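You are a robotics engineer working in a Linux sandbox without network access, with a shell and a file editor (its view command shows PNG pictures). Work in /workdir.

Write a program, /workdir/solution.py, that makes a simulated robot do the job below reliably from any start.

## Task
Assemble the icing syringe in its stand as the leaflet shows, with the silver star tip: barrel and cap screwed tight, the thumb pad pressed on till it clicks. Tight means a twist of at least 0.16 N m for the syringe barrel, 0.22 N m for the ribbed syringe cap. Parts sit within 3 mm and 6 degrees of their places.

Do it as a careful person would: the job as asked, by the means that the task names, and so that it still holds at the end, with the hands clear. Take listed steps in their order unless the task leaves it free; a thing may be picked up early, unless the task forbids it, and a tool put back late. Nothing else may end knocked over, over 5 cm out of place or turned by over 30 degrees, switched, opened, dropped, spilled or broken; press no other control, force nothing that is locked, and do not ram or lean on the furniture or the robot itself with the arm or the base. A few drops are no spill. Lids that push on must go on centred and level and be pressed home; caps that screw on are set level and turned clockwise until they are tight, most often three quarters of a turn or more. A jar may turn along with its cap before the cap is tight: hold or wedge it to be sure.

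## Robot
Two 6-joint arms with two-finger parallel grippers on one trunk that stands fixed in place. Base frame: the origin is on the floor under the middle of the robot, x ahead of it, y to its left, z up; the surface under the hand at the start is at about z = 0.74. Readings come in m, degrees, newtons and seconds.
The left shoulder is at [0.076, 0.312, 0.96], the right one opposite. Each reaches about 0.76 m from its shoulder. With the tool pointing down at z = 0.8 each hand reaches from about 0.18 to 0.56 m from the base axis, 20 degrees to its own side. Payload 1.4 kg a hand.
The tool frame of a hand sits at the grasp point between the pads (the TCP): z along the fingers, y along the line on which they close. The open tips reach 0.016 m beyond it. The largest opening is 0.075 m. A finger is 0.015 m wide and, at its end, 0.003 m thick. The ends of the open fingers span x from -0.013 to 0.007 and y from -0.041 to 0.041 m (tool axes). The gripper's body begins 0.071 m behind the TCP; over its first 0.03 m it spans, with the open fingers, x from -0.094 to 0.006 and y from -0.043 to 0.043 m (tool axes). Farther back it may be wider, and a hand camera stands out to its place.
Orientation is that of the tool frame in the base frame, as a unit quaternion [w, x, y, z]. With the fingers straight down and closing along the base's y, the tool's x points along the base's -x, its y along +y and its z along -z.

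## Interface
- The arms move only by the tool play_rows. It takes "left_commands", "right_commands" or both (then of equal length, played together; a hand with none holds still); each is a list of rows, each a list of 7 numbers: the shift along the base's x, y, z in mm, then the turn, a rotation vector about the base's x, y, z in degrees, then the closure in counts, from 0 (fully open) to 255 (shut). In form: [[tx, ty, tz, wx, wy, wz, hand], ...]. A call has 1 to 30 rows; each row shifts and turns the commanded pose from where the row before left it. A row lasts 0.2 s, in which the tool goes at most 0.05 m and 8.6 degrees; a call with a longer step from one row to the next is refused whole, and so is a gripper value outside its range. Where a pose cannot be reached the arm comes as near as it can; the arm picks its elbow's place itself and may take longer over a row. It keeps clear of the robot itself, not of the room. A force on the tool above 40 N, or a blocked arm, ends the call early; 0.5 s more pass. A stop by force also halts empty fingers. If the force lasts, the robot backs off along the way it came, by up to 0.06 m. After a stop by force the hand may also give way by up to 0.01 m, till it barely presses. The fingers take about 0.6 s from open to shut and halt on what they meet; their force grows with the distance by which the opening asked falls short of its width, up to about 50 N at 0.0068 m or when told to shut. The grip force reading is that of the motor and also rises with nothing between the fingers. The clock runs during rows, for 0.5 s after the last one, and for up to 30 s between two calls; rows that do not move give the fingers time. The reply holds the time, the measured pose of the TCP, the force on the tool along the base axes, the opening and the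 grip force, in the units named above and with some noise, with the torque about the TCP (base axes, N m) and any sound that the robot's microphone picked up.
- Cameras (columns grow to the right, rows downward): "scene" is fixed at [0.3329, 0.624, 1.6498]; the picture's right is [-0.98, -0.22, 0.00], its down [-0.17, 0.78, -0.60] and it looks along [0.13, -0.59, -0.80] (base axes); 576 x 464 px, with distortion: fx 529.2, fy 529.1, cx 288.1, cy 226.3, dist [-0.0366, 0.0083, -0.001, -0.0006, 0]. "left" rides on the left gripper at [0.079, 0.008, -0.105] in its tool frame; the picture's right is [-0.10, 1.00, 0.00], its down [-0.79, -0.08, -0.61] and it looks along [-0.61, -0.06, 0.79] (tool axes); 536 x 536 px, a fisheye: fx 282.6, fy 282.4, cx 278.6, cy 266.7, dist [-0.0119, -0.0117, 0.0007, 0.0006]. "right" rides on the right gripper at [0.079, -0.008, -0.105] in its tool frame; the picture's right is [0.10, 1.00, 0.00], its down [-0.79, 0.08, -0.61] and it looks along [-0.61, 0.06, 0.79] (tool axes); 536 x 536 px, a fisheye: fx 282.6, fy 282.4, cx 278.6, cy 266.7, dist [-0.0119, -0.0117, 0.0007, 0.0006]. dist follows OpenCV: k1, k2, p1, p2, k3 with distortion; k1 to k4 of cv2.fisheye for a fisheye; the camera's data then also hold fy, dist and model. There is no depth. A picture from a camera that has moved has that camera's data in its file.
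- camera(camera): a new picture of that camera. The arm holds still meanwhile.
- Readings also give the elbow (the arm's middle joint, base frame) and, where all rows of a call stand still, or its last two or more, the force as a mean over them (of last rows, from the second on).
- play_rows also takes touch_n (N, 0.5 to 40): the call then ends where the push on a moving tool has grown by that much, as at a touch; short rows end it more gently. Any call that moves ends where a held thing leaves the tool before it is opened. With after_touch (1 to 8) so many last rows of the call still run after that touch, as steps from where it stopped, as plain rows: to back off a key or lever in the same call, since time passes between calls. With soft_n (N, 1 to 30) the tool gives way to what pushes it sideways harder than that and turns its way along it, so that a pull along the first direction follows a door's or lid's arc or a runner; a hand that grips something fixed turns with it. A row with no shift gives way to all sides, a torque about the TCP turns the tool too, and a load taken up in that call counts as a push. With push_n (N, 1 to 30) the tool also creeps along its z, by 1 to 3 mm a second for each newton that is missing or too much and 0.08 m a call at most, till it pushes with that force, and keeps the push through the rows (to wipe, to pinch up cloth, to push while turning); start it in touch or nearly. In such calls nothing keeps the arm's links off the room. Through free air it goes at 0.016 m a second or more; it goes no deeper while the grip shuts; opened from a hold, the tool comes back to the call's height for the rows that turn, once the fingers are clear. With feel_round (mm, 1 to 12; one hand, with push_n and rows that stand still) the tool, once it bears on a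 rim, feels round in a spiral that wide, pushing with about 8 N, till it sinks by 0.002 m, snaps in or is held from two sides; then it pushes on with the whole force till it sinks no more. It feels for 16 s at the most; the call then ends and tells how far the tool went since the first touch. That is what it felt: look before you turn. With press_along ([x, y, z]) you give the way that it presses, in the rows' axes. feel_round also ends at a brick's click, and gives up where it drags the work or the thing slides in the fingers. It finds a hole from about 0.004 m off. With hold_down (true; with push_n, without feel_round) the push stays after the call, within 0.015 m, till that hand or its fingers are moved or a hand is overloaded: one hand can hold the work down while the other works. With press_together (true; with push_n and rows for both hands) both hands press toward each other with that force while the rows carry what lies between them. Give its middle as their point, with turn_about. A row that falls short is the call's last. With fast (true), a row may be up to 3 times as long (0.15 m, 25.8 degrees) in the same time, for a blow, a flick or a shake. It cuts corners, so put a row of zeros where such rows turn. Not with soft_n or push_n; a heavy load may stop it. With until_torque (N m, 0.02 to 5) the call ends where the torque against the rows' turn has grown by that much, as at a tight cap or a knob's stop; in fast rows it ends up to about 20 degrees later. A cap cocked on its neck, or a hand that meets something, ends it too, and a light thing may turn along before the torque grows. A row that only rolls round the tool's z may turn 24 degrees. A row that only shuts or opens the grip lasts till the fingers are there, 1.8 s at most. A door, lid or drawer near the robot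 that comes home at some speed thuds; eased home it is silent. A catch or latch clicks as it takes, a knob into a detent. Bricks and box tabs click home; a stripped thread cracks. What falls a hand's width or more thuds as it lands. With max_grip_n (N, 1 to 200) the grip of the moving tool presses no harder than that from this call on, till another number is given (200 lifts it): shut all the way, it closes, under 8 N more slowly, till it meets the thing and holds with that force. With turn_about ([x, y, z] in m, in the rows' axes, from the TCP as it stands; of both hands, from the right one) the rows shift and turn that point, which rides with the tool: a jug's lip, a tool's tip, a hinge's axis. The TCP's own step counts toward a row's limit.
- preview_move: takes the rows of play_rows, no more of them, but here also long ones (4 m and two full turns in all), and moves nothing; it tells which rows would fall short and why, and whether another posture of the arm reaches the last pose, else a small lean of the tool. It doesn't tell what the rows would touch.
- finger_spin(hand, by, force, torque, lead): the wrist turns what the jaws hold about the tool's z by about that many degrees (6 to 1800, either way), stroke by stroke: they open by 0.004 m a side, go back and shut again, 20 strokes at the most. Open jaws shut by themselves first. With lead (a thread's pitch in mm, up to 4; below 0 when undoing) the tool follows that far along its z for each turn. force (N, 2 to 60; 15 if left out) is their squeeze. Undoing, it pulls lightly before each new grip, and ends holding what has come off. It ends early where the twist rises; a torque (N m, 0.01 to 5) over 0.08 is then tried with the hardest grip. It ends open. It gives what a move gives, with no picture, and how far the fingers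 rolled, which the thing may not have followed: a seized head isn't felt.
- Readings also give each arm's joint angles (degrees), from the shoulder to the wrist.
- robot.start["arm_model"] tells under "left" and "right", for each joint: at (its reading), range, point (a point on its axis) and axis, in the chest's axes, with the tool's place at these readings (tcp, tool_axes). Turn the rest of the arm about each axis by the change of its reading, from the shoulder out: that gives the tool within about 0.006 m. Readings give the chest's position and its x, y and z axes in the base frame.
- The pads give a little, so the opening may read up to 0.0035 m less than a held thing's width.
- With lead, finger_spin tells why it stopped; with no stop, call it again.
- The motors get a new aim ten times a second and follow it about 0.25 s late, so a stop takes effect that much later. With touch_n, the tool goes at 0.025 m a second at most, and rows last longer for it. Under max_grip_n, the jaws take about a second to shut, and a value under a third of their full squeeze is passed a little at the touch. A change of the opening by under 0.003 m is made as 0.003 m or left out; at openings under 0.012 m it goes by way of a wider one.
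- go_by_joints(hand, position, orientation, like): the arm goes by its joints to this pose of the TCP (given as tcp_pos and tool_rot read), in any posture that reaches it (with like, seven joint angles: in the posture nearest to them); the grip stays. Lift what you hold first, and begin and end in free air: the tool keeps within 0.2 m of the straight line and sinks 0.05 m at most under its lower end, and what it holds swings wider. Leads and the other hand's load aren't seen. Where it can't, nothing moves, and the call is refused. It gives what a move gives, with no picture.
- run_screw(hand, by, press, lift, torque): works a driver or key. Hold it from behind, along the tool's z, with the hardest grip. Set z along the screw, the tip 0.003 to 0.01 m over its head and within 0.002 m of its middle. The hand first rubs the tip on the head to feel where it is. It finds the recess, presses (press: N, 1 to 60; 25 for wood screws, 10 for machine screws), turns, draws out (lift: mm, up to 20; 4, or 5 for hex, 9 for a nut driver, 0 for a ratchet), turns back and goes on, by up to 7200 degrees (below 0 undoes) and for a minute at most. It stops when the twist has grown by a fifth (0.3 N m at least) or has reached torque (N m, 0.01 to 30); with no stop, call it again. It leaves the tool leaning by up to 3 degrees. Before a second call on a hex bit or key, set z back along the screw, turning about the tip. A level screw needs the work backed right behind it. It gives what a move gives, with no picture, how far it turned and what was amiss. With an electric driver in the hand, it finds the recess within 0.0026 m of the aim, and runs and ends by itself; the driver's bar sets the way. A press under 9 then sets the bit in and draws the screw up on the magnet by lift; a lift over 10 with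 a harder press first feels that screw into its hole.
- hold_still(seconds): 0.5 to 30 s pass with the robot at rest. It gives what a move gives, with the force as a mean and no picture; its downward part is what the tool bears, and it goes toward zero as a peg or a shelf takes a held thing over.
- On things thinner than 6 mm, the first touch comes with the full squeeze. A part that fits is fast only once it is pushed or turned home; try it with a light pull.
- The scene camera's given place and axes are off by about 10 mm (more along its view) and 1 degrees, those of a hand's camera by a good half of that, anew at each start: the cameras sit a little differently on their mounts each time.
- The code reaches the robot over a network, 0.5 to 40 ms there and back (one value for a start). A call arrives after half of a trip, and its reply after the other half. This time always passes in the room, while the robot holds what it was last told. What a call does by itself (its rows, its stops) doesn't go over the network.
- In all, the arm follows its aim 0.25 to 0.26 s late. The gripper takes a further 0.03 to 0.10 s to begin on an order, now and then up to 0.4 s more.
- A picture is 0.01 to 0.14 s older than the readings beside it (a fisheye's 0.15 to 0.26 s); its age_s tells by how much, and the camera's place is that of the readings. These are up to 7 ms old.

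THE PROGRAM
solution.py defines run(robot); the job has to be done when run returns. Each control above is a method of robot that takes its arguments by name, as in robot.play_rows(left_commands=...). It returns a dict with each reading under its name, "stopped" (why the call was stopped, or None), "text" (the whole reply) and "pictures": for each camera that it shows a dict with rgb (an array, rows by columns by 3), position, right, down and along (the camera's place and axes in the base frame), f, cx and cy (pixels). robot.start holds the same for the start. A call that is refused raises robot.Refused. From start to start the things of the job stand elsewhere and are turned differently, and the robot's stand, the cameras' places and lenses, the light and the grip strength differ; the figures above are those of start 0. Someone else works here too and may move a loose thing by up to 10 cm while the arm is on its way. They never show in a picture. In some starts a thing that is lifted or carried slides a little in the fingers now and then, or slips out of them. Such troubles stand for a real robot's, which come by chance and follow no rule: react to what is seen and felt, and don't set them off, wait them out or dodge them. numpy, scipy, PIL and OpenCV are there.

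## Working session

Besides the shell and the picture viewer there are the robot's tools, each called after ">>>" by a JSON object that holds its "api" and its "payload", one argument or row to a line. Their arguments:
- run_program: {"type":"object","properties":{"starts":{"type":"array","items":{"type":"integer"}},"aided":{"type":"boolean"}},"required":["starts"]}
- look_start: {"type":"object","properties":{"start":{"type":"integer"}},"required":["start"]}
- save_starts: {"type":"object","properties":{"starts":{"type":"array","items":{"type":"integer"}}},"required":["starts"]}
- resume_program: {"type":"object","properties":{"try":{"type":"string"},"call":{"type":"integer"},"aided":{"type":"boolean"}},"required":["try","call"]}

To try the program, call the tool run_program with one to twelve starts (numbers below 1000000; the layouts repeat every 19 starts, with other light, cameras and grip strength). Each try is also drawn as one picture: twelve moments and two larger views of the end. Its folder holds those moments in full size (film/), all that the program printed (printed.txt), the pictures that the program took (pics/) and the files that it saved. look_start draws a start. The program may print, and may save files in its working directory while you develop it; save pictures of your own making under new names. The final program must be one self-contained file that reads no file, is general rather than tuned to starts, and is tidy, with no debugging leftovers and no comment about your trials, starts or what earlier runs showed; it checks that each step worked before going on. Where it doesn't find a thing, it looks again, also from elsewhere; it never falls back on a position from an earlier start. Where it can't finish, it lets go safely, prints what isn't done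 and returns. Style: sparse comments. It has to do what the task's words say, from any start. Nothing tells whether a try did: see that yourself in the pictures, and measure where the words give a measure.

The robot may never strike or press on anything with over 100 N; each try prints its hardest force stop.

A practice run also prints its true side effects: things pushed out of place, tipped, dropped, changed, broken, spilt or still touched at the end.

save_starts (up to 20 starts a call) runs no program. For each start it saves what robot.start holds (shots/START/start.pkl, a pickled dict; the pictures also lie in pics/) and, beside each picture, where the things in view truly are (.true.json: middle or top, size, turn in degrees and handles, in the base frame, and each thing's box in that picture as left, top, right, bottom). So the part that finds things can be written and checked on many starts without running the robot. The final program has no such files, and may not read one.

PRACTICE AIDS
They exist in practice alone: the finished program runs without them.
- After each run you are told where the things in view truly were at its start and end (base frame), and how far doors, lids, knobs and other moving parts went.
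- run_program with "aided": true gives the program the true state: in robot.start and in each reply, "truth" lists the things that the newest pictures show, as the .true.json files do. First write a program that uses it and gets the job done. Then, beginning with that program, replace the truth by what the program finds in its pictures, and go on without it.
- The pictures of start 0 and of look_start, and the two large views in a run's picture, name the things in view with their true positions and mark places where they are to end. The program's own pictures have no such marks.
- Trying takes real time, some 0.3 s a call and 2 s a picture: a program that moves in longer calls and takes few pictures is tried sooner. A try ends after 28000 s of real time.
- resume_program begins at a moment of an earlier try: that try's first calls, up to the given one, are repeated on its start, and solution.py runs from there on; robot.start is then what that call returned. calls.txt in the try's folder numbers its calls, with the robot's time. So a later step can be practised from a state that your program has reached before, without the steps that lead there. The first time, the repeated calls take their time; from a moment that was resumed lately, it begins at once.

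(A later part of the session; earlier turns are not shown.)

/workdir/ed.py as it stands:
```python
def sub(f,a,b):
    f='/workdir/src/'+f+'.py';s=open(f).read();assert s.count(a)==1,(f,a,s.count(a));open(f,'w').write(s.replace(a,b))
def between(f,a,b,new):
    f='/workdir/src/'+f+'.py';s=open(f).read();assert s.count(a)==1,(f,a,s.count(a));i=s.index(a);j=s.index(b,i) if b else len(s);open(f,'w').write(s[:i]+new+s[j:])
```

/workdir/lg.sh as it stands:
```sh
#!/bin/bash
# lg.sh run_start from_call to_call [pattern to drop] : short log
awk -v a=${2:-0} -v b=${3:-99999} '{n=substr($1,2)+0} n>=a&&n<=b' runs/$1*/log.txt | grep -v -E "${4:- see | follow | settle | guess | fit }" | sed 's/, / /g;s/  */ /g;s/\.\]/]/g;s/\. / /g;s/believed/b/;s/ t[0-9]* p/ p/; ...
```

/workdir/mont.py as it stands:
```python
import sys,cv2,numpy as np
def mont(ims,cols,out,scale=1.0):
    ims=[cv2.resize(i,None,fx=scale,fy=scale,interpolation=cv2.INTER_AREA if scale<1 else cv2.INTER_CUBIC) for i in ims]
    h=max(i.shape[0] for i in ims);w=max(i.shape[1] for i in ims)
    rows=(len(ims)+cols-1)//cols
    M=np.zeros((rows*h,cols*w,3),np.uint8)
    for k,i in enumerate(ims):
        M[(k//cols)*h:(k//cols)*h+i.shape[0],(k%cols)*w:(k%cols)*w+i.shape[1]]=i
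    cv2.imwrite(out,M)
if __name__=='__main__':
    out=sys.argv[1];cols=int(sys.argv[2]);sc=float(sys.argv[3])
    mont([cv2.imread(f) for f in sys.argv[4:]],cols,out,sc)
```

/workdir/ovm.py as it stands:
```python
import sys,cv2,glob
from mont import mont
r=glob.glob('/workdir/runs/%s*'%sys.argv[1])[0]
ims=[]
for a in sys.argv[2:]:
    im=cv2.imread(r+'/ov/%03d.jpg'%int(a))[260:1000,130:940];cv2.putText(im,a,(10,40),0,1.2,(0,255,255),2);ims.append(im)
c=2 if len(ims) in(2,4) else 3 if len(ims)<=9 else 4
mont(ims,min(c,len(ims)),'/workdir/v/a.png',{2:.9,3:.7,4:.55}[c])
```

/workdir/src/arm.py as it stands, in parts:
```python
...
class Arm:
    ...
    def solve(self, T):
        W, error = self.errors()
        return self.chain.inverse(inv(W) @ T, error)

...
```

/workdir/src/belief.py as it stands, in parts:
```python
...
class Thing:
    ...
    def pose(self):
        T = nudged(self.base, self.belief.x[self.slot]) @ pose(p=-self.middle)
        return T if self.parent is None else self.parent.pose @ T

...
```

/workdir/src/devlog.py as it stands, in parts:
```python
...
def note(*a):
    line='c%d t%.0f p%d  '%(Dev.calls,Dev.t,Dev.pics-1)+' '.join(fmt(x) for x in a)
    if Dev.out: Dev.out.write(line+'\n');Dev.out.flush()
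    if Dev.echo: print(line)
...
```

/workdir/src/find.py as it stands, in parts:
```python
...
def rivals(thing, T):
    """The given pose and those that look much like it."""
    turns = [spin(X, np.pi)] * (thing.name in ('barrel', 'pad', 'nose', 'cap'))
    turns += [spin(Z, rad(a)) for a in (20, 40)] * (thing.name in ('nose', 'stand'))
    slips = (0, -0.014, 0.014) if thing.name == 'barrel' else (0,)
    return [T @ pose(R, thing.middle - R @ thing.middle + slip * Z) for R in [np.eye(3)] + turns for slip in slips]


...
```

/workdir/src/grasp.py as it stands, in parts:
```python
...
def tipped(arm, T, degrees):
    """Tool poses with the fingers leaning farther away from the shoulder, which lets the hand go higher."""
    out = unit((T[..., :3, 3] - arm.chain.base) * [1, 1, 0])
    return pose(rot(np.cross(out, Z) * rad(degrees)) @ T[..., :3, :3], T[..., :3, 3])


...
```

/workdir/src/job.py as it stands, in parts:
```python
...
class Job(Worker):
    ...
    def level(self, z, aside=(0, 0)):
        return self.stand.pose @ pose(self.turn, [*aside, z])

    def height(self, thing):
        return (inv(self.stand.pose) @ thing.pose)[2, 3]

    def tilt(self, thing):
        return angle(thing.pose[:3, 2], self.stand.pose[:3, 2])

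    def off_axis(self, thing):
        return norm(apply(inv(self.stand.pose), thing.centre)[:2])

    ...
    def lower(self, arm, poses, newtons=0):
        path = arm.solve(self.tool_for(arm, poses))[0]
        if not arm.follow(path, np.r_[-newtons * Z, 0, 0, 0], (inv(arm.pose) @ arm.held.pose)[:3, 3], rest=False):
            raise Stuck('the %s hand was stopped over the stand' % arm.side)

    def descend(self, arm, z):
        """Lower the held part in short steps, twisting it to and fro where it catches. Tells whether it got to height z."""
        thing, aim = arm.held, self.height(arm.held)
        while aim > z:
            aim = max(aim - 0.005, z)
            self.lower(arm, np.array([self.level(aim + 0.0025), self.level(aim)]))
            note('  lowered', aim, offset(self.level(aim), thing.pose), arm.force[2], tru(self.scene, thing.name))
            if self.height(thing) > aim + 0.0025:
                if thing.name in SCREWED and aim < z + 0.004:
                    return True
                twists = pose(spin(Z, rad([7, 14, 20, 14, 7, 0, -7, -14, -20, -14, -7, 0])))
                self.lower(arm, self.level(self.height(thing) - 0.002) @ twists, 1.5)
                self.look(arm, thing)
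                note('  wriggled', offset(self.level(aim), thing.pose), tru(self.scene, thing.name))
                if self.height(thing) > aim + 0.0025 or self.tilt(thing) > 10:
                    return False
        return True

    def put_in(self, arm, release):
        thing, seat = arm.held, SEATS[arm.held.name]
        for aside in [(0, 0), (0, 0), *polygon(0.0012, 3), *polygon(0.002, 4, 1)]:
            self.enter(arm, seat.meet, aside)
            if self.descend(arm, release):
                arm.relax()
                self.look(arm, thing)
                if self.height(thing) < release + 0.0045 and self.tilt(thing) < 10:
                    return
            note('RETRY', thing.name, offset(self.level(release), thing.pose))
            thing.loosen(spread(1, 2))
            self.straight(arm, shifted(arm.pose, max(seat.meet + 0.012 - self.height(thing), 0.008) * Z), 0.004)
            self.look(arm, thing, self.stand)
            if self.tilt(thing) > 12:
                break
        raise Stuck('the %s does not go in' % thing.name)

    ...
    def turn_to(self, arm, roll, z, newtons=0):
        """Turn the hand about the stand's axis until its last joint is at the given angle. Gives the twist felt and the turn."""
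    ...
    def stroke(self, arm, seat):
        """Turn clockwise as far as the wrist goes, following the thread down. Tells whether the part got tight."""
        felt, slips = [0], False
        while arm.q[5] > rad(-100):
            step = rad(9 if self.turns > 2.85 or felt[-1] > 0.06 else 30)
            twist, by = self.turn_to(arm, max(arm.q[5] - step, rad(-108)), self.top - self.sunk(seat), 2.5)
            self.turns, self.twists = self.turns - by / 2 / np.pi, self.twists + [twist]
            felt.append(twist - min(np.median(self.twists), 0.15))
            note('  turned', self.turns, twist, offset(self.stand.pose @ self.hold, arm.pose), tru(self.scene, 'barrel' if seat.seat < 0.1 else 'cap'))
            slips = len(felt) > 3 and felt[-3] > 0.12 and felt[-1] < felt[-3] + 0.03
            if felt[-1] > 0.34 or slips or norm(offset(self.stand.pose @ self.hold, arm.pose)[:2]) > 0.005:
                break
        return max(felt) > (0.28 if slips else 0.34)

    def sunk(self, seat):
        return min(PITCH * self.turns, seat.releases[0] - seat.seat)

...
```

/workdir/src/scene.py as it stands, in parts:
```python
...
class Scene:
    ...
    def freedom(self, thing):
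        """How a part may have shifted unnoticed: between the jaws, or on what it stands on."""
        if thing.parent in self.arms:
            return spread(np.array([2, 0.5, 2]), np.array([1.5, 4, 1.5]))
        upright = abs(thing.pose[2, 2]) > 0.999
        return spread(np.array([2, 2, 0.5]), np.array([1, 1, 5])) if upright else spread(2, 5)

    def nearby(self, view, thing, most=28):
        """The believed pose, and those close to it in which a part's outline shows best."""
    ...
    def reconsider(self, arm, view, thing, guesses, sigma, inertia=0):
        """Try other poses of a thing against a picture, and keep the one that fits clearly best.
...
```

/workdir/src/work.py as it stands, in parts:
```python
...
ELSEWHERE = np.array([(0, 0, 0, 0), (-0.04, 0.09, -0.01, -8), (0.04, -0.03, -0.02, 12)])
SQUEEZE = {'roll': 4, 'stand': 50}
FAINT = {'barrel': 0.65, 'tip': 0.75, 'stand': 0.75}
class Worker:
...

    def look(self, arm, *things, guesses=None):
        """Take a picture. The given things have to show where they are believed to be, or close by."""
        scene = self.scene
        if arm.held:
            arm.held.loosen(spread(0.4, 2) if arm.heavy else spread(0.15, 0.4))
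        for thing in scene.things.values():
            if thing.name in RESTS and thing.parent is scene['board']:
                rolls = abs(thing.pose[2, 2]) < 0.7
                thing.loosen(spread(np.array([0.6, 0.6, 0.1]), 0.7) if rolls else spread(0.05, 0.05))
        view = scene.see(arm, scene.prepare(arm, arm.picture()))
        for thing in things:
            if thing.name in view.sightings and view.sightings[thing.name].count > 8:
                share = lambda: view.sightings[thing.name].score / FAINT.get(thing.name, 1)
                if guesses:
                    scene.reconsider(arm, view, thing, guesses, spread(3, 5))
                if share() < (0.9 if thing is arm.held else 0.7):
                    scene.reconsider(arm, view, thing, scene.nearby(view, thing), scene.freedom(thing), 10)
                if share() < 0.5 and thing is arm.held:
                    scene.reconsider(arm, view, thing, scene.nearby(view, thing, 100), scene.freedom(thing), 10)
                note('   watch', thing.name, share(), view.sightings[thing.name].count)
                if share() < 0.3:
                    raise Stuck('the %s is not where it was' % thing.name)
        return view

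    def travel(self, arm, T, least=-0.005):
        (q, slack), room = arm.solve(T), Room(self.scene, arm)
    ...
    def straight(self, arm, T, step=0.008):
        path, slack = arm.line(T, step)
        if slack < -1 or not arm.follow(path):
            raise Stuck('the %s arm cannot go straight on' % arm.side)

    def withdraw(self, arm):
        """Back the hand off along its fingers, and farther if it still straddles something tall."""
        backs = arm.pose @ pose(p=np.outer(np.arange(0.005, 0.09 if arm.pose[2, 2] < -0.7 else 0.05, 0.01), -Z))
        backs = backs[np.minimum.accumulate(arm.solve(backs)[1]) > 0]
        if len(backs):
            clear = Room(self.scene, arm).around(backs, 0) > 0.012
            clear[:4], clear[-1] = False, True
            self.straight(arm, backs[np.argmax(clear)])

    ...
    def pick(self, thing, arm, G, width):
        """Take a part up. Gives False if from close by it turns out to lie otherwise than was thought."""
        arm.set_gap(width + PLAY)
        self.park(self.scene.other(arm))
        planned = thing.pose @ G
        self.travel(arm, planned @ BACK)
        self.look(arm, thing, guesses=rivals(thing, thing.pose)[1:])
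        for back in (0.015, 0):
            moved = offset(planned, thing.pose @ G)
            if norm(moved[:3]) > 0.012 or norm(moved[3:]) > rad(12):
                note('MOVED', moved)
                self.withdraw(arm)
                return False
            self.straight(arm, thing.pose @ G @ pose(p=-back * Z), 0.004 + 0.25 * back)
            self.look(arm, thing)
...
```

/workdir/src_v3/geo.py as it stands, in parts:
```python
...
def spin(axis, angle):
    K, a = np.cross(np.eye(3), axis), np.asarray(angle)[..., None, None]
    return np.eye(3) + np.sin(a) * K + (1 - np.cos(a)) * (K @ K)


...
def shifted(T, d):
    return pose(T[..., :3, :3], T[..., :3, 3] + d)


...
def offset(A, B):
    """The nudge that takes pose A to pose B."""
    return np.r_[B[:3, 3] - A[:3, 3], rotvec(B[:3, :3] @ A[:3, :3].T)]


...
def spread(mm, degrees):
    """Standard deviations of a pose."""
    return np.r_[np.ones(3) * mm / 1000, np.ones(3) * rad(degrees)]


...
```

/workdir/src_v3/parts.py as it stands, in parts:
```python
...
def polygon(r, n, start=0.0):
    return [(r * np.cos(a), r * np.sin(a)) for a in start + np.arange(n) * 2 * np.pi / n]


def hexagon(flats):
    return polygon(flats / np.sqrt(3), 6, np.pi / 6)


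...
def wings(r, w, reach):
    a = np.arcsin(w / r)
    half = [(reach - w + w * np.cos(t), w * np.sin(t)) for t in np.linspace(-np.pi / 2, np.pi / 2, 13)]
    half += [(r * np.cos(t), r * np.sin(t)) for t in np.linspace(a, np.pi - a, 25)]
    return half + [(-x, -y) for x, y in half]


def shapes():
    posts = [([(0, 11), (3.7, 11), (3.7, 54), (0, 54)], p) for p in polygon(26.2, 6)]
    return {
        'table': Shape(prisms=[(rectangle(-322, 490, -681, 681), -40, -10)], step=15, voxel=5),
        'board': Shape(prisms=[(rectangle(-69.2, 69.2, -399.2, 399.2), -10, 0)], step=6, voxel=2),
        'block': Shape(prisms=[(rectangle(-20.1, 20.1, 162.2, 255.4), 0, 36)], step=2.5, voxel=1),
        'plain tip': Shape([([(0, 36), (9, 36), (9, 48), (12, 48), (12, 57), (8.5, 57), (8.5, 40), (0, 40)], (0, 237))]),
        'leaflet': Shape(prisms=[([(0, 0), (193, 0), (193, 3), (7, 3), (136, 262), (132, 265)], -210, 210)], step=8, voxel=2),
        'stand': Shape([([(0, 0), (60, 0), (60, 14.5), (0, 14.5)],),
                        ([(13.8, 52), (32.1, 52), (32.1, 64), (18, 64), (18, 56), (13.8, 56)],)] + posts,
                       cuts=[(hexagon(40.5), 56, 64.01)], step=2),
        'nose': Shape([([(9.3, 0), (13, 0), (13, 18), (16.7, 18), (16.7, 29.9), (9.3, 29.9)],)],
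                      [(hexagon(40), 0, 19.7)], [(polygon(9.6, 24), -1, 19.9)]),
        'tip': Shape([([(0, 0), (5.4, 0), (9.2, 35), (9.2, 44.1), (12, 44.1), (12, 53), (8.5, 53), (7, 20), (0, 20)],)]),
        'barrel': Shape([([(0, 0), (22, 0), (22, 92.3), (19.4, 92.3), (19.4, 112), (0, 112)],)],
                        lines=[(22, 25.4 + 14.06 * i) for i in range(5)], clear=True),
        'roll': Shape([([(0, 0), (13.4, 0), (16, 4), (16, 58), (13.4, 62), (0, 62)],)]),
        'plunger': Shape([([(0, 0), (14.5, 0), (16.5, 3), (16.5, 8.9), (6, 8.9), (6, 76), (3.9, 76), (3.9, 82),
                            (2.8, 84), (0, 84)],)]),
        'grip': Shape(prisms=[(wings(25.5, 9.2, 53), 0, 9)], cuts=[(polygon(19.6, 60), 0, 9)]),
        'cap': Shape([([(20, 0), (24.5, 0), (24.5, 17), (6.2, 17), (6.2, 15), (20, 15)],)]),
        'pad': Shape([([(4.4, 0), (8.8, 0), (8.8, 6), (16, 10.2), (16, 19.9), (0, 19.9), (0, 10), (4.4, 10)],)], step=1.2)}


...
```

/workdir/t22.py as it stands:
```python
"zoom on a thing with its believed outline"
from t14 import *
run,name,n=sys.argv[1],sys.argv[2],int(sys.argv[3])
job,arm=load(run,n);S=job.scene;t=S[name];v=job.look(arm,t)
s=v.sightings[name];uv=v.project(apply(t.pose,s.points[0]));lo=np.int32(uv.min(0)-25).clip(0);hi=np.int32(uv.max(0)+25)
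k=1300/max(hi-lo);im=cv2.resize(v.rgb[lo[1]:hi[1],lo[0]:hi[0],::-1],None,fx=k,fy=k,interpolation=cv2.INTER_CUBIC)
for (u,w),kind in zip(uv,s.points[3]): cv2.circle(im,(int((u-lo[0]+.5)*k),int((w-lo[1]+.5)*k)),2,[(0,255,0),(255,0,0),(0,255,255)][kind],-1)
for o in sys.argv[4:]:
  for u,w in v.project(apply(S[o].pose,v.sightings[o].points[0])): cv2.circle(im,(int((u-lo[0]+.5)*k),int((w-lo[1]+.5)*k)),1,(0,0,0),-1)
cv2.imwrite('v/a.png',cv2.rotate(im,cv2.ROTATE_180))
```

```bash
cd /workdir && python - <<'E'
from ed import *
sub('parts',"(wings(25.5, 9.2, 53), 0, 9)], cuts=[(polygon(19.6, 60), 0, 9)]","(wings(25.9, 9.3, 53.8), 0, 9)], cuts=[(polygon(19.9, 60), 0, 9)]")
sub('parts',"[(0, 0), (14.5, 0), (16.5, 3), (16.5, 8.9), (6, 8.9), (6, 76), (3.9, 76), (3.9, 82),","[(0, 0), (14.7, 0), (16.7, 3), (16.7, 8.9), (6.1, 8.9), (6.1, 76), (4, 76), (4, 82),")
sub('parts',"[(9.3, 0), (13, 0), (13, 18), (16.7, 18), (16.7, 29.9), (9.3, 29.9)],)],\n                      [(hexagon(40), 0, 19.7)], [(polygon(9.6, 24), -1, 19.9)])","[(9.2, 0), (13, 0), (13, 18), (16.5, 18), (16.5, 29.8), (9.2, 29.8)],)],\n                      [(hexagon(39.6), 0, 19.6)], [(polygon(9.5, 24), -1, 19.8)])")
E
for n in grip plunger nose; do python t24.py $n 042 043; done; python t22.py 043_start6 tip $(grep -E "above.*tip" runs/043_start6/log.txt | head -1 | sed 's/.* p\([0-9]*\) .*/\1/') nose
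```

```text
grip 12 away,side,up,score [ 0.05 -0.28 -0.91  0.77] [0.54 0.47 0.4  0.03]
plunger 10 away,side,up,score [ 0.33 -0.05 -0.96  0.65] [0.68 0.55 0.87 0.05]
nose 12 away,side,up,score [ 0.06 -0.02  0.6   0.72] [0.75 0.35 0.48 0.06]
```

View /workdir/v/a.png

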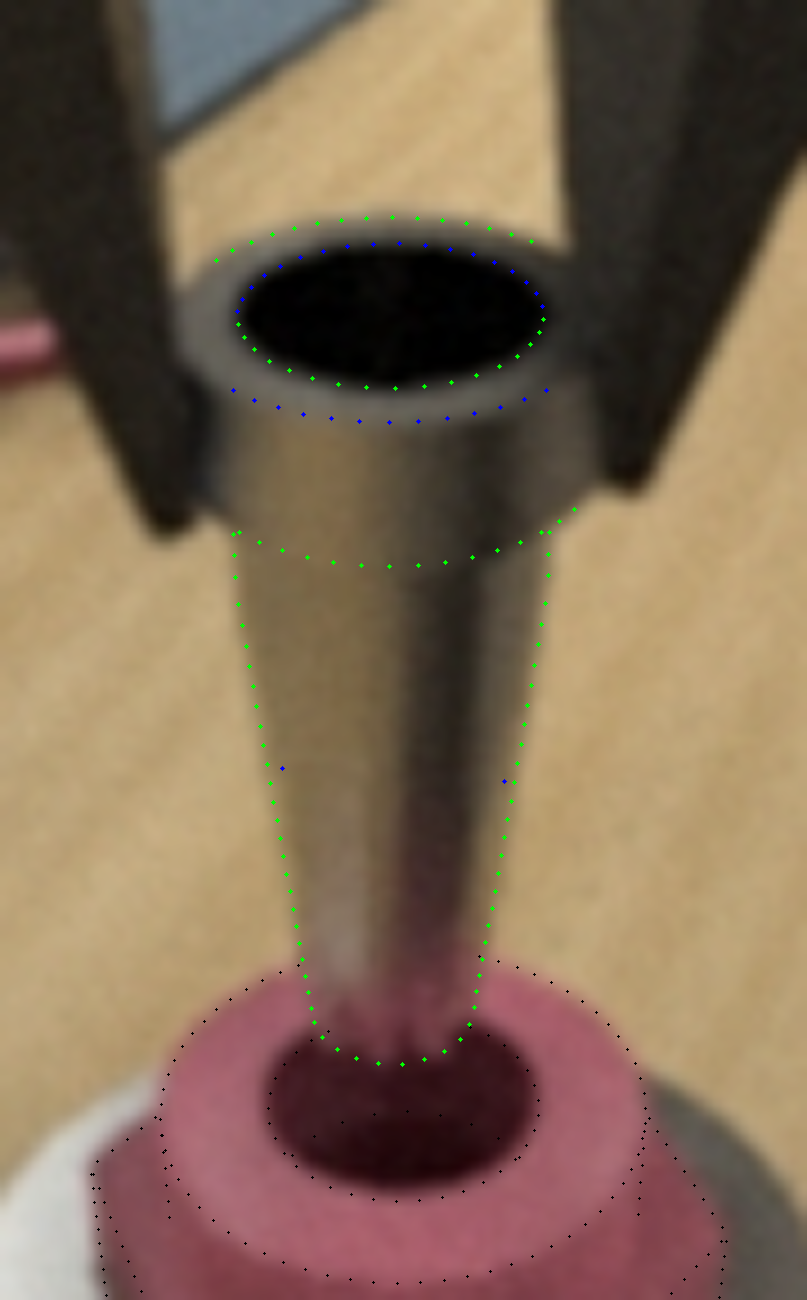

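```bash
cd /workdir && cat src/find.py; cat t14.py | sed -n 12,60p; N=40 W=170 ./lg.sh 043_start6 131 200 "follow|settle|fit| see " | grep -E "MOVED|guess|watch|pick" | head -40
```

```text
from belief import *

ROUND, HALF = range(0, 360, 15), range(0, 180, 15)
RESTS = {'stand': [(0, [0, 20, 40])],
         'grip': [(0, HALF)],
         'nose': [(0, [0, 20, 40]), (180, [0, 20, 40]), (90, ROUND[::2])],
         'pad': [(0, [0]), (180, [0]), (53, ROUND[::2])],
         'roll': [(0, [0]), (90, HALF)],
         'cap': [(0, [0]), (180, [0]), (90, ROUND[::2])],
         'barrel': [(90, ROUND), (0, [0]), (180, [0])],
         'plunger': [(0, [0]), (99, ROUND), (66, ROUND)],
         'tip': [(0, [0]), (82, ROUND), (180, [0])]}


def rivals(thing, T):
    """The given pose and those that look much like it."""
    turns = [spin(X, np.pi)] * (thing.name in ('barrel', 'pad', 'nose', 'cap'))
    turns += [spin(Z, rad(a)) for a in (20, 40)] * (thing.name in ('nose', 'stand'))
    slips = (0, -0.014, 0.014) if thing.name == 'barrel' else (0,)
    return [T @ pose(R, thing.middle - R @ thing.middle + slip * Z) for R in [np.eye(3)] + turns for slip in slips]


class Search:
    """Looks for things in a set of pictures whose viewpoints are known."""

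    def __init__(self, views, known):
        self.views, self.known = views, []
        x, y, _ = known[0].pose[:3, 3]
        self.axes = x + np.arange(-0.31, 0.27, 0.006), y + np.arange(-0.6, 0.6, 0.006), np.arange(0.746, 0.805, 0.011)
        self.unclaimed = [v.free.copy() for v in views]
        self.pixels = [v.project(grid(*self.axes).reshape(len(self.axes[0]), -1, 3)) for v in views]
        self.filled = np.exp(-0.8 * sum(sample(v.free * (1 - v.cue('odd')), uv) for v, uv in zip(views, self.pixels)))
        for thing in known:
            self.claim(thing)

    def claim(self, thing):
        """Leave out of the search whatever a known thing accounts for."""
        self.known += [thing] * (thing.name != 'table')
        for view, mask in zip(self.views, self.unclaimed):
            uv = np.int32(view.project(apply(thing.pose, thing.shape.P)))
            if thing.name == 'table':
                d = view.lens.rays(np.dstack(np.indices(mask.shape)[::-1])[::4, ::4] + 1.5) @ view.pose[:3, :3].T
                P = view.pose[:3, 3] + d * (TABLE - view.pose[2, 3]) / np.minimum(d[..., 2:], -1e-3)
                on = np.all(abs(P - thing.centre)[..., :2] < np.ptp(thing.shape.box, axis=0)[:2] / 2 - 0.02, -1)
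                mask *= cv2.resize(np.float32(on), mask.shape[::-1])
            elif thing.name == 'board':
                for point in uv.tolist():
                    cv2.circle(mask, point, 5, 0, -1)
            else:
                cv2.fillConvexPoly(mask, cv2.convexHull(uv), 0)
                cv2.polylines(mask, [cv2.convexHull(uv)], True, 0, 11 if thing.name == 'leaflet' else 5)

    def places(self, thing, count):
        """The likeliest spots of the table for a part."""
        votes, voters = 0, 1.5
        for view, mask, uv in zip(self.views, self.unclaimed, self.pixels):
            votes, voters = votes + sample(view.cue(thing.colour or 'odd') * mask, uv), voters + sample(mask, uv)
        votes = (votes * self.filled / voters).reshape([len(a) for a in self.axes])
        votes = ndimage.gaussian_filter(np.sum(votes ** 2, 2), 0.35 * thing.size / 0.006)
        peaks = np.argwhere((votes == ndimage.maximum_filter(votes, 5)) & (votes > 0.08 * votes.max() + 1e-4))
        peaks = peaks[np.argsort(-votes[tuple(peaks.T)])[:count]]
        return [np.array([self.axes[0][i], self.axes[1][j], 0.765]) for i, j in peaks]

    def nearest(self, thing, place, count=5):
        around = place + grid(*[[-0.4 * thing.size, 0.4 * thing.size]] * 2, [0])
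        merit = [sample(v.free + mask, v.project(around)).mean() / norm(place - v.pose[:3, 3])
                 for v, mask in zip(self.views, self.unclaimed)]
        return [i for i in np.argsort(merit)[::-1][:count] if merit[i] > 0.5]

    def slide(self, thing, T, shifts, chosen):
        """The shift of pose T at which the thing's outline fits best, and how well."""
        total, weight = sum(self.views[i].match(thing, T, shifts, 0.7 * self.unclaimed[i] + 0.3 * self.views[i].free)
                            for i in chosen) + np.outer([0, 0.5], np.ones(len(shifts)))
        best = np.argmax(total / weight)
        return total[best] / weight[best], shifted(T, shifts[best])

    def refine(self, thing, T, chosen, sigma, reaches=(9, 7, 5, 4, 3, 3, 3)):
        """Fit the edges in all chosen pictures. Gives the share of edges that were found, and the pose."""
        screens = [screen(t) for t in self.known if not t.shape.clear and
                   (t.name == 'board' or norm(t.centre - apply(T, thing.middle)) < t.size + thing.size + 0.08)]
        sightings = [Sighting(self.views[i], thing, screens) for i in chosen]
        start, x = T @ pose(p=thing.middle), np.zeros(6)
        for reach in reaches:
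            A = twists(np.eye(3), apply(T, thing.middle))
            H, g = map(sum, zip(*(s.measure(T, s.view.pose, reach, 8) for s in sightings)))
            x += np.linalg.solve(A.T @ H @ A + np.diag(sigma ** -2), A.T @ g - x / sigma ** 2)
            T = nudged(start, x) @ pose(p=-thing.middle)
        counts = np.sqrt([s.count for s in sightings])
        fit = self.slide(thing, T, np.zeros((1, 3)), chosen)[0]
        return counts @ [s.score for s in sightings] / (counts.sum() + 3) + 0.4 * fit, T

    def leaflet(self, thing, board):
        shifts = grid(np.arange(-0.1, 0.1, 0.01), np.arange(-0.4, 0.4, 0.015), [0])
        centre = board.centre + [0.17, -0.1, -0.005]
        chosen = range(len(self.views))
        found = [self.slide(thing, pose(spin(Z, rad(a)) @ spin(X, np.pi / 2), centre), shifts, chosen) for a in range(-24, 25, 4)]
        T = max(found, key=lambda f: f[0])[1]
        return self.refine(thing, T, chosen, spread(np.array([20, 20, 1]), np.array([0.3, 0.3, 5])), (14, 10, 7, 5, 3, 3))

    def again(self, thing):
        """How well a thing fits near where it was."""
        chosen = self.nearest(thing, thing.centre)
        return self.refine(thing, thing.pose, chosen, spread(5, 8 if thing.name in RESTS else 1)) if chosen else (0, None)

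    def part(self, thing):
        """The pose of a part and the share of its edges that were found."""
        shifts = grid(*[np.linspace(-0.45, 0.45, 11) * thing.size] * 2, [0, BOARD - TABLE])
        places = [(place, self.nearest(thing, place)) for place in self.places(thing, 3)]
        best = 0, None, None
        for tilt, turns in RESTS[thing.name]:
            found = []
            for R in spin(Z, rad(turns)) @ spin(Y, rad(tilt)):
                skin = thing.shape.skin @ R.T
                for place, chosen in places:
                    T = pose(R, [*(place - skin.mean(0))[:2], TABLE - skin[:, 2].min()])
                    found.append((*self.slide(thing, T, shifts, chosen[:4]), chosen))
            found.sort(key=lambda f: -f[0])
            tried = [(*self.refine(thing, T, chosen, spread(8, 15)), chosen) for fit, T, chosen in found[:3]
                     if chosen and fit > 0.75 * found[0][0]]
            note(thing.name, tilt, np.round([p[0][:2] for p in places], 2).tolist(), np.round([f[0] for f in found[:4]], 2), np.round([f[0] for f in tried], 2))
            best = max(tried + [best], key=lambda f: f[0])
            if best[0] > 0.85:
                break
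        if best[1] is None:
            return 0, None
        tried = [self.refine(thing, T, best[2], spread(5, 10), (7, 5, 4, 3, 3)) for T in rivals(thing, best[1])]
        note('   rivals', np.round([f[0] for f in tried], 2))
        return max(tried + [best[:2]], key=lambda f: f[0])
    class R:
        def camera(s,camera): return {'pictures':{camera:pic}}
    arm.robot=R();return job,arm
if __name__=='__main__':
  for a in sys.argv[2:]:
    n,name=a.split(':');n=int(n)
    job,arm=load(sys.argv[1],n);t=job.scene[name];v=job.look(arm,t);ref=inv(arm.pose)@t.pose;out='%s %.2f '%(a,v.sightings[name].score);t0=time.time()
    for k in range(10):
        job,arm=load(sys.argv[1],n);t=job.scene[name];sc=(.3,.6,1)[k%3]
        if t.parent is arm: d=pose(spin(Y,rad(rng.uniform(-20,20)*sc)),rng.uniform(-1,1,3)*[.008,0,.014]*sc);t.base=d@t.base
        else: t.base=nudged(t.base,rng.uniform(-1,1,6)*[.014,.014,0,0,0,.3]*sc)
        try: v=job.look(arm,t)
        except Stuck: out+=' LOST';continue
        T=inv(arm.pose)@t.pose;e=norm(apply(T,[[0,0,0],[0,0,t.height]])-apply(ref,[[0,0,0],[0,0,t.height]]),axis=1).max()
        out+=' %.1f'%(e*1000)+('(%.2f)'%v.sightings[name].score if e>.002 else '')
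    print(out,'%.0fs'%(time.time()-t0),flush=True)
c131 p35 watch stand 0.8234 452.8
c131 p35 guess tip 0.7801 0.8146 101.6 [-0.0 -0.6 -1.8 | 2.3 0.8 -0.0]
c131 p35 guess tip 0.7801 0.8415 103.4 [-0.3 0.1 -4.5 | 2.7 0.9 -0.0]
c131 p35 guess tip 0.7801 0.09563 178.2 [-0.0 2.2 -0.9 | 1.9 0.5 -0.0]
c131 p35 pick barrel left 3.515 beta 72 [-0.0082 -0.0048 0.1057]
c134 p36 guess barrel 0.5802 0.3782 600.7 [0.4 -0.2 -2.1 | 0.3 -0.6 -0.0]
c134 p36 guess barrel 0.5802 0.3791 608.5 [0.1 -0.7 -1.5 | -0.2 -0.1 -0.3]
c134 p36 guess barrel 0.5802 0.4597 603.3 [-2.8 3.5 -0.1 | -0.8 -0.3 -0.5]
c134 p36 guess barrel 0.5802 0.4597 591.2 [-2.2 3.9 -1.4 | -0.0 -0.1 -0.4]
c134 p36 guess barrel 0.5802 0.379 609 [-2.6 3.6 0.0 | -0.7 -0.5 -0.5]
c134 p36 watch barrel 0.8926 610.6
c136 p37 watch barrel 1.043 646.3
c138 p38 watch barrel 0.966 650
c145 p39 watch barrel 1.051 606
c148 p40 guess barrel 0.1286 0.6382 609.7 [9.7 -9.3 0.2 | -5.1 -5.2 -0.1]
c148 p40 guess barrel 0.1286 0.6432 606.6 [-0.3 0.8 -0.4 | 0.6 0.4 0.0]
c148 p40 guess barrel 0.1286 0.638 611.7 [2.0 -1.6 0.0 | 0.5 0.4 0.0]
c148 p40 guess barrel 0.1286 0.5279 556 [0.8 -0.3 -0.2 | 0.5 0.4 0.0]
c148 p40 guess barrel 0.1286 0.5231 559.7 [-2.3 2.8 -0.2 | 0.6 0.4 0.0]
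c148 p40 guess barrel 0.1286 0.5148 556 [2.9 -2.5 0.2 | 0.5 0.4 0.0]
c148 p40 watch barrel 0.9895 606.6
c150 p41 watch barrel 1 611.7
c155 p42 watch barrel 0.8989 639.4
c155 p42 pick barrel right 0.3972 beta 0 [0 0 0.0629]
c161 p43 guess barrel 0.1431 0.1218 514.7 [-0.0 0.0 0.0 | 0.0 -0.0 0.0]
c161 p43 guess barrel 0.1431 0.3187 596.7 [-1.0 0.4 -1.0 | -0.1 0.6 -0.5]
c161 p43 guess barrel 0.1431 0.2002 420.3 [0.0 0.0 0.0 | 0.0 -0.0 0.0]
c161 p43 guess barrel 0.1431 0.3386 476.7 [0.1 0.5 6.4 | 0.0 -0.2 0.0]
c161 p43 guess barrel 0.1431 0.2043 513 [-0.0 0.0 0.0 | 0.0 -0.0 0.0]
c161 p43 guess barrel 0.3386 0.3548 481.3 [0.1 0.0 0.4 | -0.1 0.3 0.1]
c161 p43 guess barrel 0.3386 0.3548 481.3 [0.1 0.0 0.4 | -0.1 0.3 0.1]
c161 p43 guess barrel 0.3386 0.3567 482.2 [0.1 0.1 0.4 | -0.1 0.3 0.1]
```

```bash
cd /workdir && python ovm.py 043_start6 42 43 44 45; N=50 W=150 ./lg.sh 043_start6 150 185 "follow|settle|fit " | grep -v guess
```

```text
c150 p41 see l tab0.74/92 boa0.59/176 lea0.46/188 bar0.65/611 plu0.44/113 gri0.82/150 cap0.40/76 pad0.11/37
c150 p41 watch barrel 1 611.7
c151 p41 down [1.3 -1.3 0.8 | -0.3 -0.2 0.1]
c155 p42 see l tab0.79/97 boa0.59/190 lea0.50/312 bar0.58/639 plu0.43/113 gri0.83/131 cap0.48/75 pad0.10/35
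c155 p42 watch barrel 0.8989 639.4
c155 p42 left [1.7 -1.4 0.4 | -0.0 -0.1 0.1]
c155 p42 pick barrel right 0.3972 beta 0 [0 0 0.0629]
c161 p43 see r tab0.91/98 boa0.75/196 blo0.84/108 sta0.64/423 nos0.76/107 tip0.78/77 bar0.14/567 rol0.87/16 gri0.81/83 pad0.53/44
c161 p43 watch barrel 0.521 476.7
c161 p43 MOVED [0.3 0.5 -21.4 | -47.0 173.6 -0.1]
c162 p43 pick barrel right 5.465 beta 132 [ 0.0022 -0 0.0381]
c166 p44 see r tab0.85/32 boa0.83/311 blo0.86/108 lea0.96/11 sta0.59/371 nos0.72/94 tip0.71/69 bar0.21/396 rol0.64/17 plu0.78/72 gri0.66/70 cap0.70/53
c166 p44 watch barrel 0.7543 479
c166 p44 MOVED [-1.2 1.0 -29.6 | -47.2 173.7 0.7]
c167 p44 pick barrel right 0.3978 beta 0 [0 0 0.0629]
c171 p45 see r tab0.95/97 boa0.71/197 blo0.83/108 sta0.63/424 nos0.77/109 tip0.79/75 bar0.50/572 rol0.77/20 gri0.90/81 pad0.53/44
c171 p45 watch barrel 0.7752 572.9
c173 p46 see r tab0.94/89 boa0.75/191 blo0.85/109 sta0.61/440 nos0.74/64 tip0.58/6 bar0.56/625 rol0.78/11 gri0.63/61 pad0.56/50
c173 p46 watch barrel 0.8604 625.9
c175 p47 see r tab0.93/86 boa0.69/160 blo0.85/109 sta0.60/408 nos0.79/27 bar0.64/579 gri0.44/51 pad0.56/51
c175 p47 watch barrel 0.9794 579.9
c176 p47 gap 0.0432 0.044 22.4
c178 p48 see r tab0.94/92 boa0.74/199 blo0.84/109 sta0.62/436 nos0.77/84 tip0.72/31 bar0.68/420 rol0.76/14 gri0.49/61 pad0.59/49
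c178 p48 watch barrel 1.039 420.9
c178 p48 in hand [-0.2 -0.3 -1.2 | 0.2 0.1 0.0] gap 0.0432 up 0.02863
c178 p48 place True 0.2051
c180 p49 see r tab0.71/79 boa0.69/201 blo0.33/12 lea0.52/77 sta0.70/375 nos0.41/146 tip0.70/96 bar0.70/420 plu0.84/27 gri0.78/105 cap0.90/66
c180 p49 watch barrel 1.084 420.3
c180 p49 watch stand 0.9307 375.1
```

View /workdir/v/a.png

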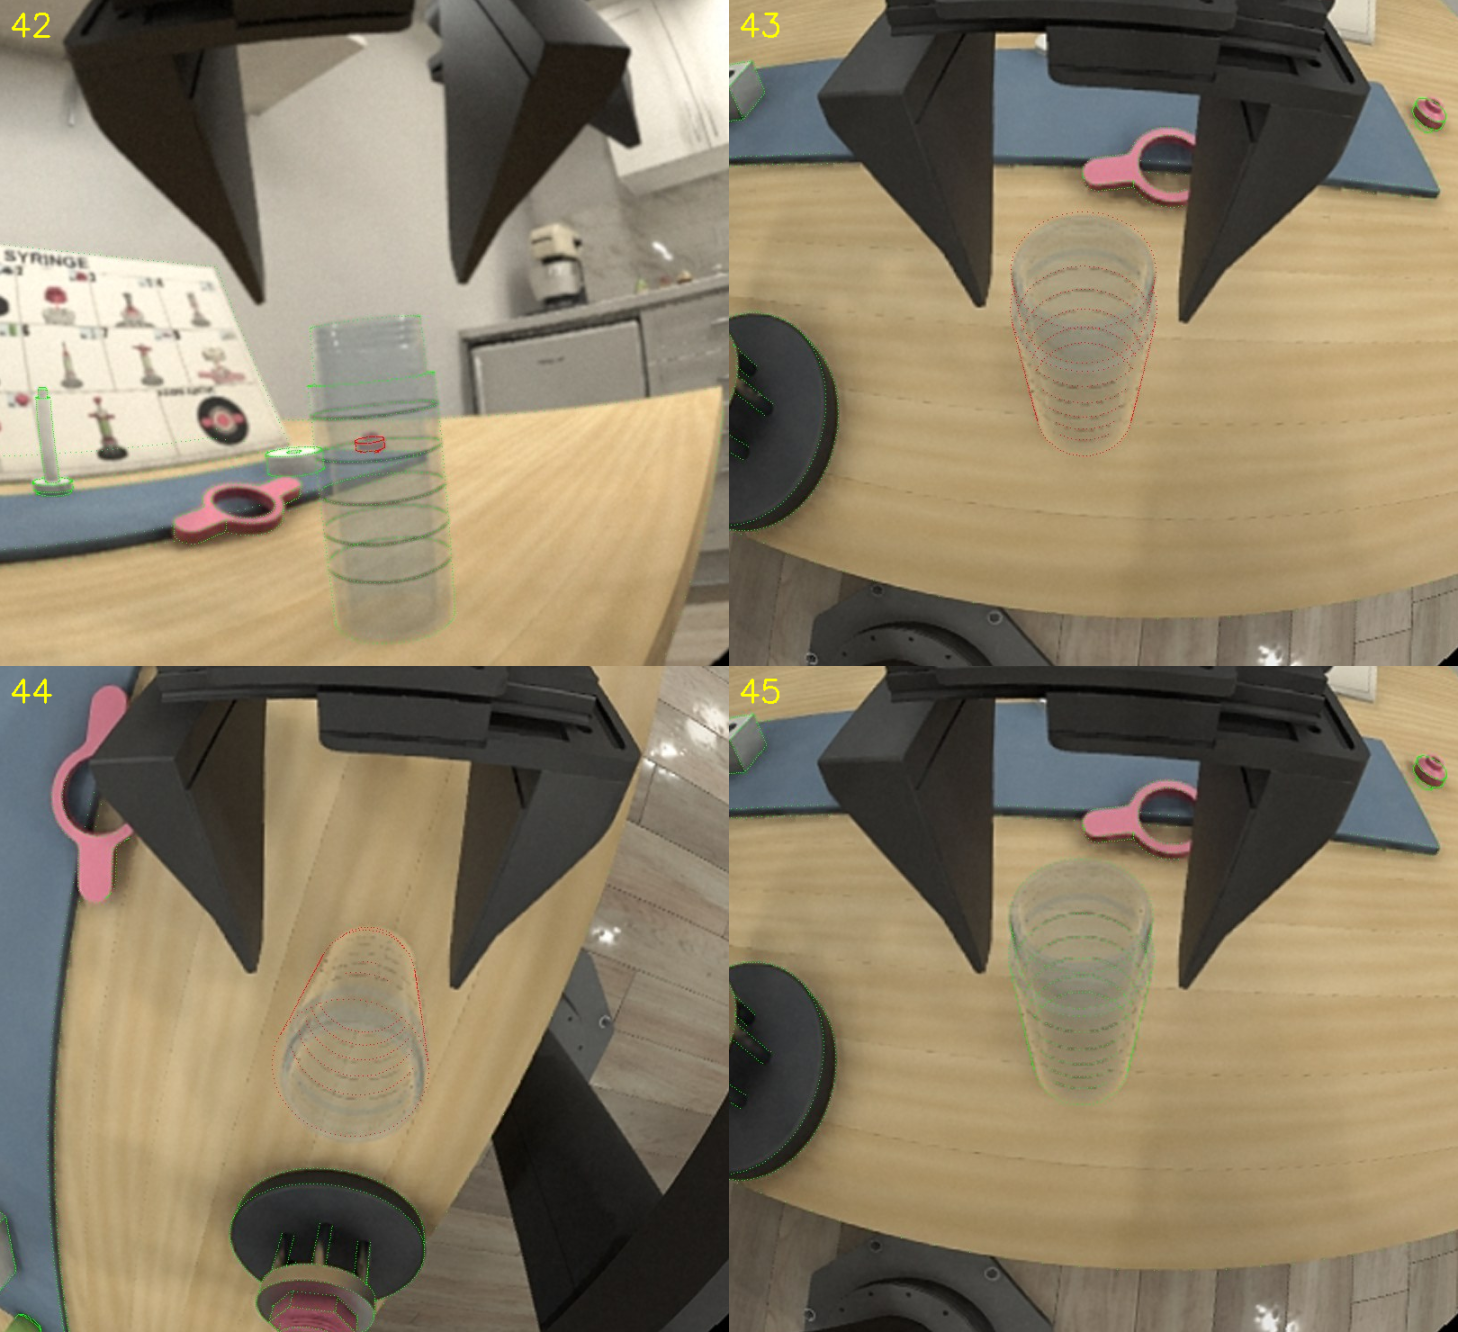

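```bash
cd /workdir && python - <<'E'
from ed import *
sub('work',"def look(self, arm, *things, guesses=None):","def look(self, arm, *things, doubt=False):")
between('work',"                if guesses:","                note('   watch'",'''                if share() < (0.9 if thing is arm.held else 0.7):
                    scene.reconsider(arm, view, thing, scene.nearby(view, thing), scene.freedom(thing), 10)
                if share() < 0.5 and thing is arm.held:
                    scene.reconsider(arm, view, thing, scene.nearby(view, thing, 100), scene.freedom(thing), 10)
                if share() < 0.9 and thing is arm.held and thing.name == 'barrel':
                    scene.reconsider(arm, view, thing, rivals(thing, thing.pose)[1:3], scene.freedom(thing))
                if doubt and len(rivals(thing, thing.pose)) > 1:
                    scene.reconsider(arm, view, thing, [thing.pose], spread(3, 5))
                    scene.reconsider(arm, view, thing, rivals(thing, thing.pose)[1:], spread(3, 5))
''')
sub('work',"self.look(arm, thing, guesses=rivals(thing, thing.pose)[1:])","self.look(arm, thing, doubt=True)")
sub('work',"SQUEEZE = {'roll': 4, 'stand': 50}","SQUEEZE = {'roll': 4, 'stand': 50, 'grip': 45}")
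between('job',"    def descend(self, arm, z):","    def put_in(",'''    def descend(self, arm, z):
        """Lower the held part in short steps, twisting it to and fro where it catches. Tells whether it got to height z."""
        thing, aim = arm.held, self.height(arm.held)
        while aim > z:
            aim = max(aim - 0.005, z)
            self.lower(arm, np.array([self.level(aim + 0.0025), self.level(aim)]))
            note('  lowered', aim, offset(self.level(aim), thing.pose), arm.force[2], tru(self.scene, thing.name))
            if self.height(thing) > aim + (0.0018 if thing.name == 'grip' else 0.0025):
                if thing.name in SCREWED and aim < z + 0.004:
                    return True
                if thing.name == 'barrel':
                    return False
                twists = pose(spin(Z, rad([7, 14, 20, 14, 7, 0, -7, -14, -20, -14, -7, 0])))
                self.lower(arm, self.level(self.height(thing) - 0.002) @ twists, 1.5)
                self.look(arm, thing)
                note('  wriggled', offset(self.level(aim), thing.pose), tru(self.scene, thing.name))
                if self.height(thing) > aim + 0.0025 or self.tilt(thing) > 10:
                    return False
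        return True

''')
between('job',"        felt, slips = [0], False","    def sunk(",'''        felt, turned, slips = [0], [0], False
        while arm.q[5] > rad(-100):
            step = rad(6 if felt[-1] > 0.06 else 9 if self.turns > 2.85 else 30)
            twist, by = self.turn_to(arm, max(arm.q[5] - step, rad(-108)), self.top - self.sunk(seat), 2.5)
            self.turns, self.twists = self.turns - by / 2 / np.pi, self.twists + [twist]
            felt.append(twist - min(np.median(self.twists), 0.15))
            turned.append(turned[-1] - deg(by))
            note('  turned', self.turns, twist, offset(self.stand.pose @ self.hold, arm.pose), tru(self.scene, 'barrel' if seat.seat < 0.1 else 'cap'))
            earlier = np.interp(turned[-1] - 30, turned, felt)
            slips = earlier > 0.12 and felt[-1] < earlier + 0.03
            if felt[-1] > 0.34 or slips or norm(offset(self.stand.pose @ self.hold, arm.pose)[:2]) > 0.005:
                break
        return max(felt) > (0.28 if slips else 0.34)

''')
sub('job','''                if arm.held:
                    self.straight(arm, shifted(arm.pose, 0.03 * Z))
''','''                if arm.held:
                    thing = arm.held
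                    inside = thing.name in SEATS and self.off_axis(thing) < 0.03
                    rise = SEATS[thing.name].clear + 0.004 - self.height(thing) if inside else 0.03
                    self.lift(arm, max(rise, 0.005))
''')
sub('work','''    def withdraw(self, arm):''','''    def lift(self, arm, height):
        T = shifted(arm.pose, height * Z)
        self.straight(arm, T if arm.solve(T)[1] > 2 else tipped(arm, T, 8), 0.005)

    def withdraw(self, arm):''')
E
grep -h "turned" runs/043_start{2,10}/log.txt | awk '$6>2.8' | sed 's/ t[0-9]* p[0-9]*//;s/\[.*\] \(cap\|barrel\) true//;s/, believed.*//' | cut -c1-70 | head -60
```

```text
(no output)
```

```bash
cd /workdir && grep -h "turned" runs/043_start{2,10,15}/log.txt | awk '$5>2.8 {printf "%s:%s ", $5,$6} /cap/{c=1}' | fold -w 200; echo; grep -h TIGHT runs/04[23]*/log.txt | cut -d' ' -f5-
```

```text
2.826:0.07 2.916:0.07 2.942:0.1 2.967:0.18 2.991:0.23 3.014:0.35 3.034:0.59 2.826:0.05 2.919:0.06 2.945:0.05 2.972:0.09 2.998:0.07 3.024:0.13 3.048:0.48 2.862:0.1 2.887:0.04 2.913:0 2.939:0.07 2.965:0
.16 2.989:0.29 3.013:0.3 3.034:0.67 2.865:0.04 2.892:0.1 2.919:0.1 2.946:0.07 2.974:0.06 3.001:0.07 3.028:0.37 3.051:0.78 2.86:0.07 2.887:0.08 2.913:0.09 2.94:0.09 2.965:0.21 2.988:0.3 3.009:0.35 3.03
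:0.73 2.81:0.08 2.9:0.08 2.926:0.1 2.953:0.1 2.98:0.08 3.007:0.09 3.033:0.33 3.055:0.71 
TIGHT barrel 3.15 0.49 0.08
TIGHT barrel 3.102 0.52 0.08
TIGHT barrel 3.055 0.57 0.08
TIGHT cap 3.042 0.5 0.07
TIGHT barrel 3.302 0.48 0.09
TIGHT cap 3.084 0.49 0.08
TIGHT barrel 3.094 0.57 0.08
TIGHT cap 3.057 0.5 0.07
TIGHT barrel 3.034 0.67 0.07
TIGHT cap 3.051 0.78 0.07
TIGHT barrel 3.03 0.73 0.085
TIGHT cap 3.055 0.71 0.085
TIGHT barrel 3.052 0.73 0.09
TIGHT cap 3.06 0.7 0.09
TIGHT barrel 3.034 0.59 0.08
TIGHT cap 3.048 0.48 0.07
TIGHT barrel 3.022 0.45 0.08
```

```bash
cd /workdir && python - <<'E'
from ed import *
sub('job',"step = rad(6 if felt[-1] > 0.06 else 9 if self.turns > 2.85 else 30)","step = rad(30 if self.turns < 2.85 and felt[-1] < 0.06 else np.clip(25 * (0.42 - felt[-1]), 4, 9))")
E
for s in 2 10 15 16; do awk '/checkpoint pad/{f=1} f' runs/043_start$s/log.txt | grep -E -B1 "watch cap" | grep -v "^--" | grep -v guess | sed 's/  */ /g' | cut -c1-170| head -8; done; python ovm.py 043_start15 $(awk '/checkpoint pad/{f=1} f' runs/043_start15/log.txt | grep "watch cap" | sed 's/.* p\([0-9]*\) .*/\1/' | head -4)
```

```text
c538 t875 p106 watch cap 0.6194 103.6
c540 t879 p107 watch cap 0.4662 109
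c490 t840 p99 watch cap 0.4678 89
c492 t843 p100 watch cap 0.5112 87
c479 t814 p99 watch cap 0.242 91.5
c508 t879 p108 watch cap 0.4664 67.68
c510 t883 p109 watch cap 0.5702 100
c544 t932 p109 watch cap 0.4771 85.67
c546 t936 p110 watch cap 0.559 92
```

View /workdir/v/a.png

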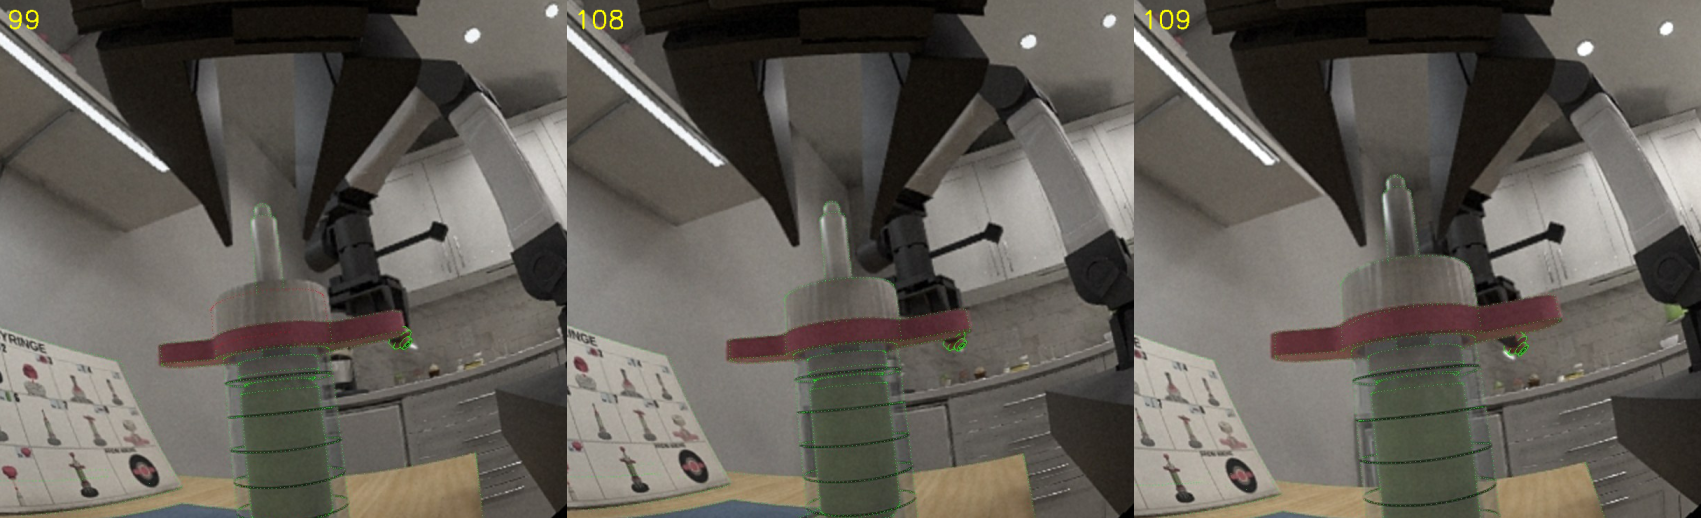

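```bash
cd /workdir && grep -h "CHECK cap" runs/04[23]*/log.txt | sed 's/, / /g;s/  */ /g' | cut -c1-130; python t22.py 043_start15 cap $(grep -h "CHECK cap" runs/043_start15/log.txt | sed 's/.* p\([0-9]*\) .*/\1/') grip
```

```text
c483 t786 p93 CHECK cap (np.float64(0.83) 101) [-0.1 -0.5 -1.8 | 1.9 3.0 0.0] cap true [ 0. 0. 186.] yaw 222 tilt 0 believed [-0.4
c511 t922 p104 CHECK cap (np.float64(0.89) 151) [-0.3 -0.4 -1.1 | -1.6 1.7 0.0] cap true [ 0. 0. 186.] yaw -87 tilt 0 believed [-0
c482 t808 p100 CHECK cap (np.float64(0.87) 105) [0.9 -0.5 -2.8 | 0.6 2.2 0.0] cap true [ 0. 0. 186.] yaw -80 tilt 0 believed [0.8 
c473 t806 p94 CHECK cap 0.8096 151.7 0 [-0.2 -0.2 -1.0 | -1.0 1.2 -0.0] cap true [ 0. 0. 186.] yaw -241 tilt 0 believed [-0.3 0.2 
c464 t776 p94 CHECK cap 0.8567 102.8 0 [1.1 0.2 -2.9 | -1.6 1.1 -0.0] cap true [ 0. 0. 186.] yaw 192 tilt 0 believed [1.1 0.1 183.
c527 t898 p104 CHECK cap 0.8689 111 0 [0.5 -0.4 -2.4 | 1.3 2.7 0.0] cap true [ 0. 0. 186.] yaw 31 tilt 0 believed [0.7 -0.7 183.6]
c523 t845 p101 CHECK cap 0.8695 97.14 0 [1.4 -0.3 -3.8 | -0.0 2.0 0.0] cap true [ 0. 0. 186.] yaw 215 tilt 0 believed [1.1 -0.5 18
```

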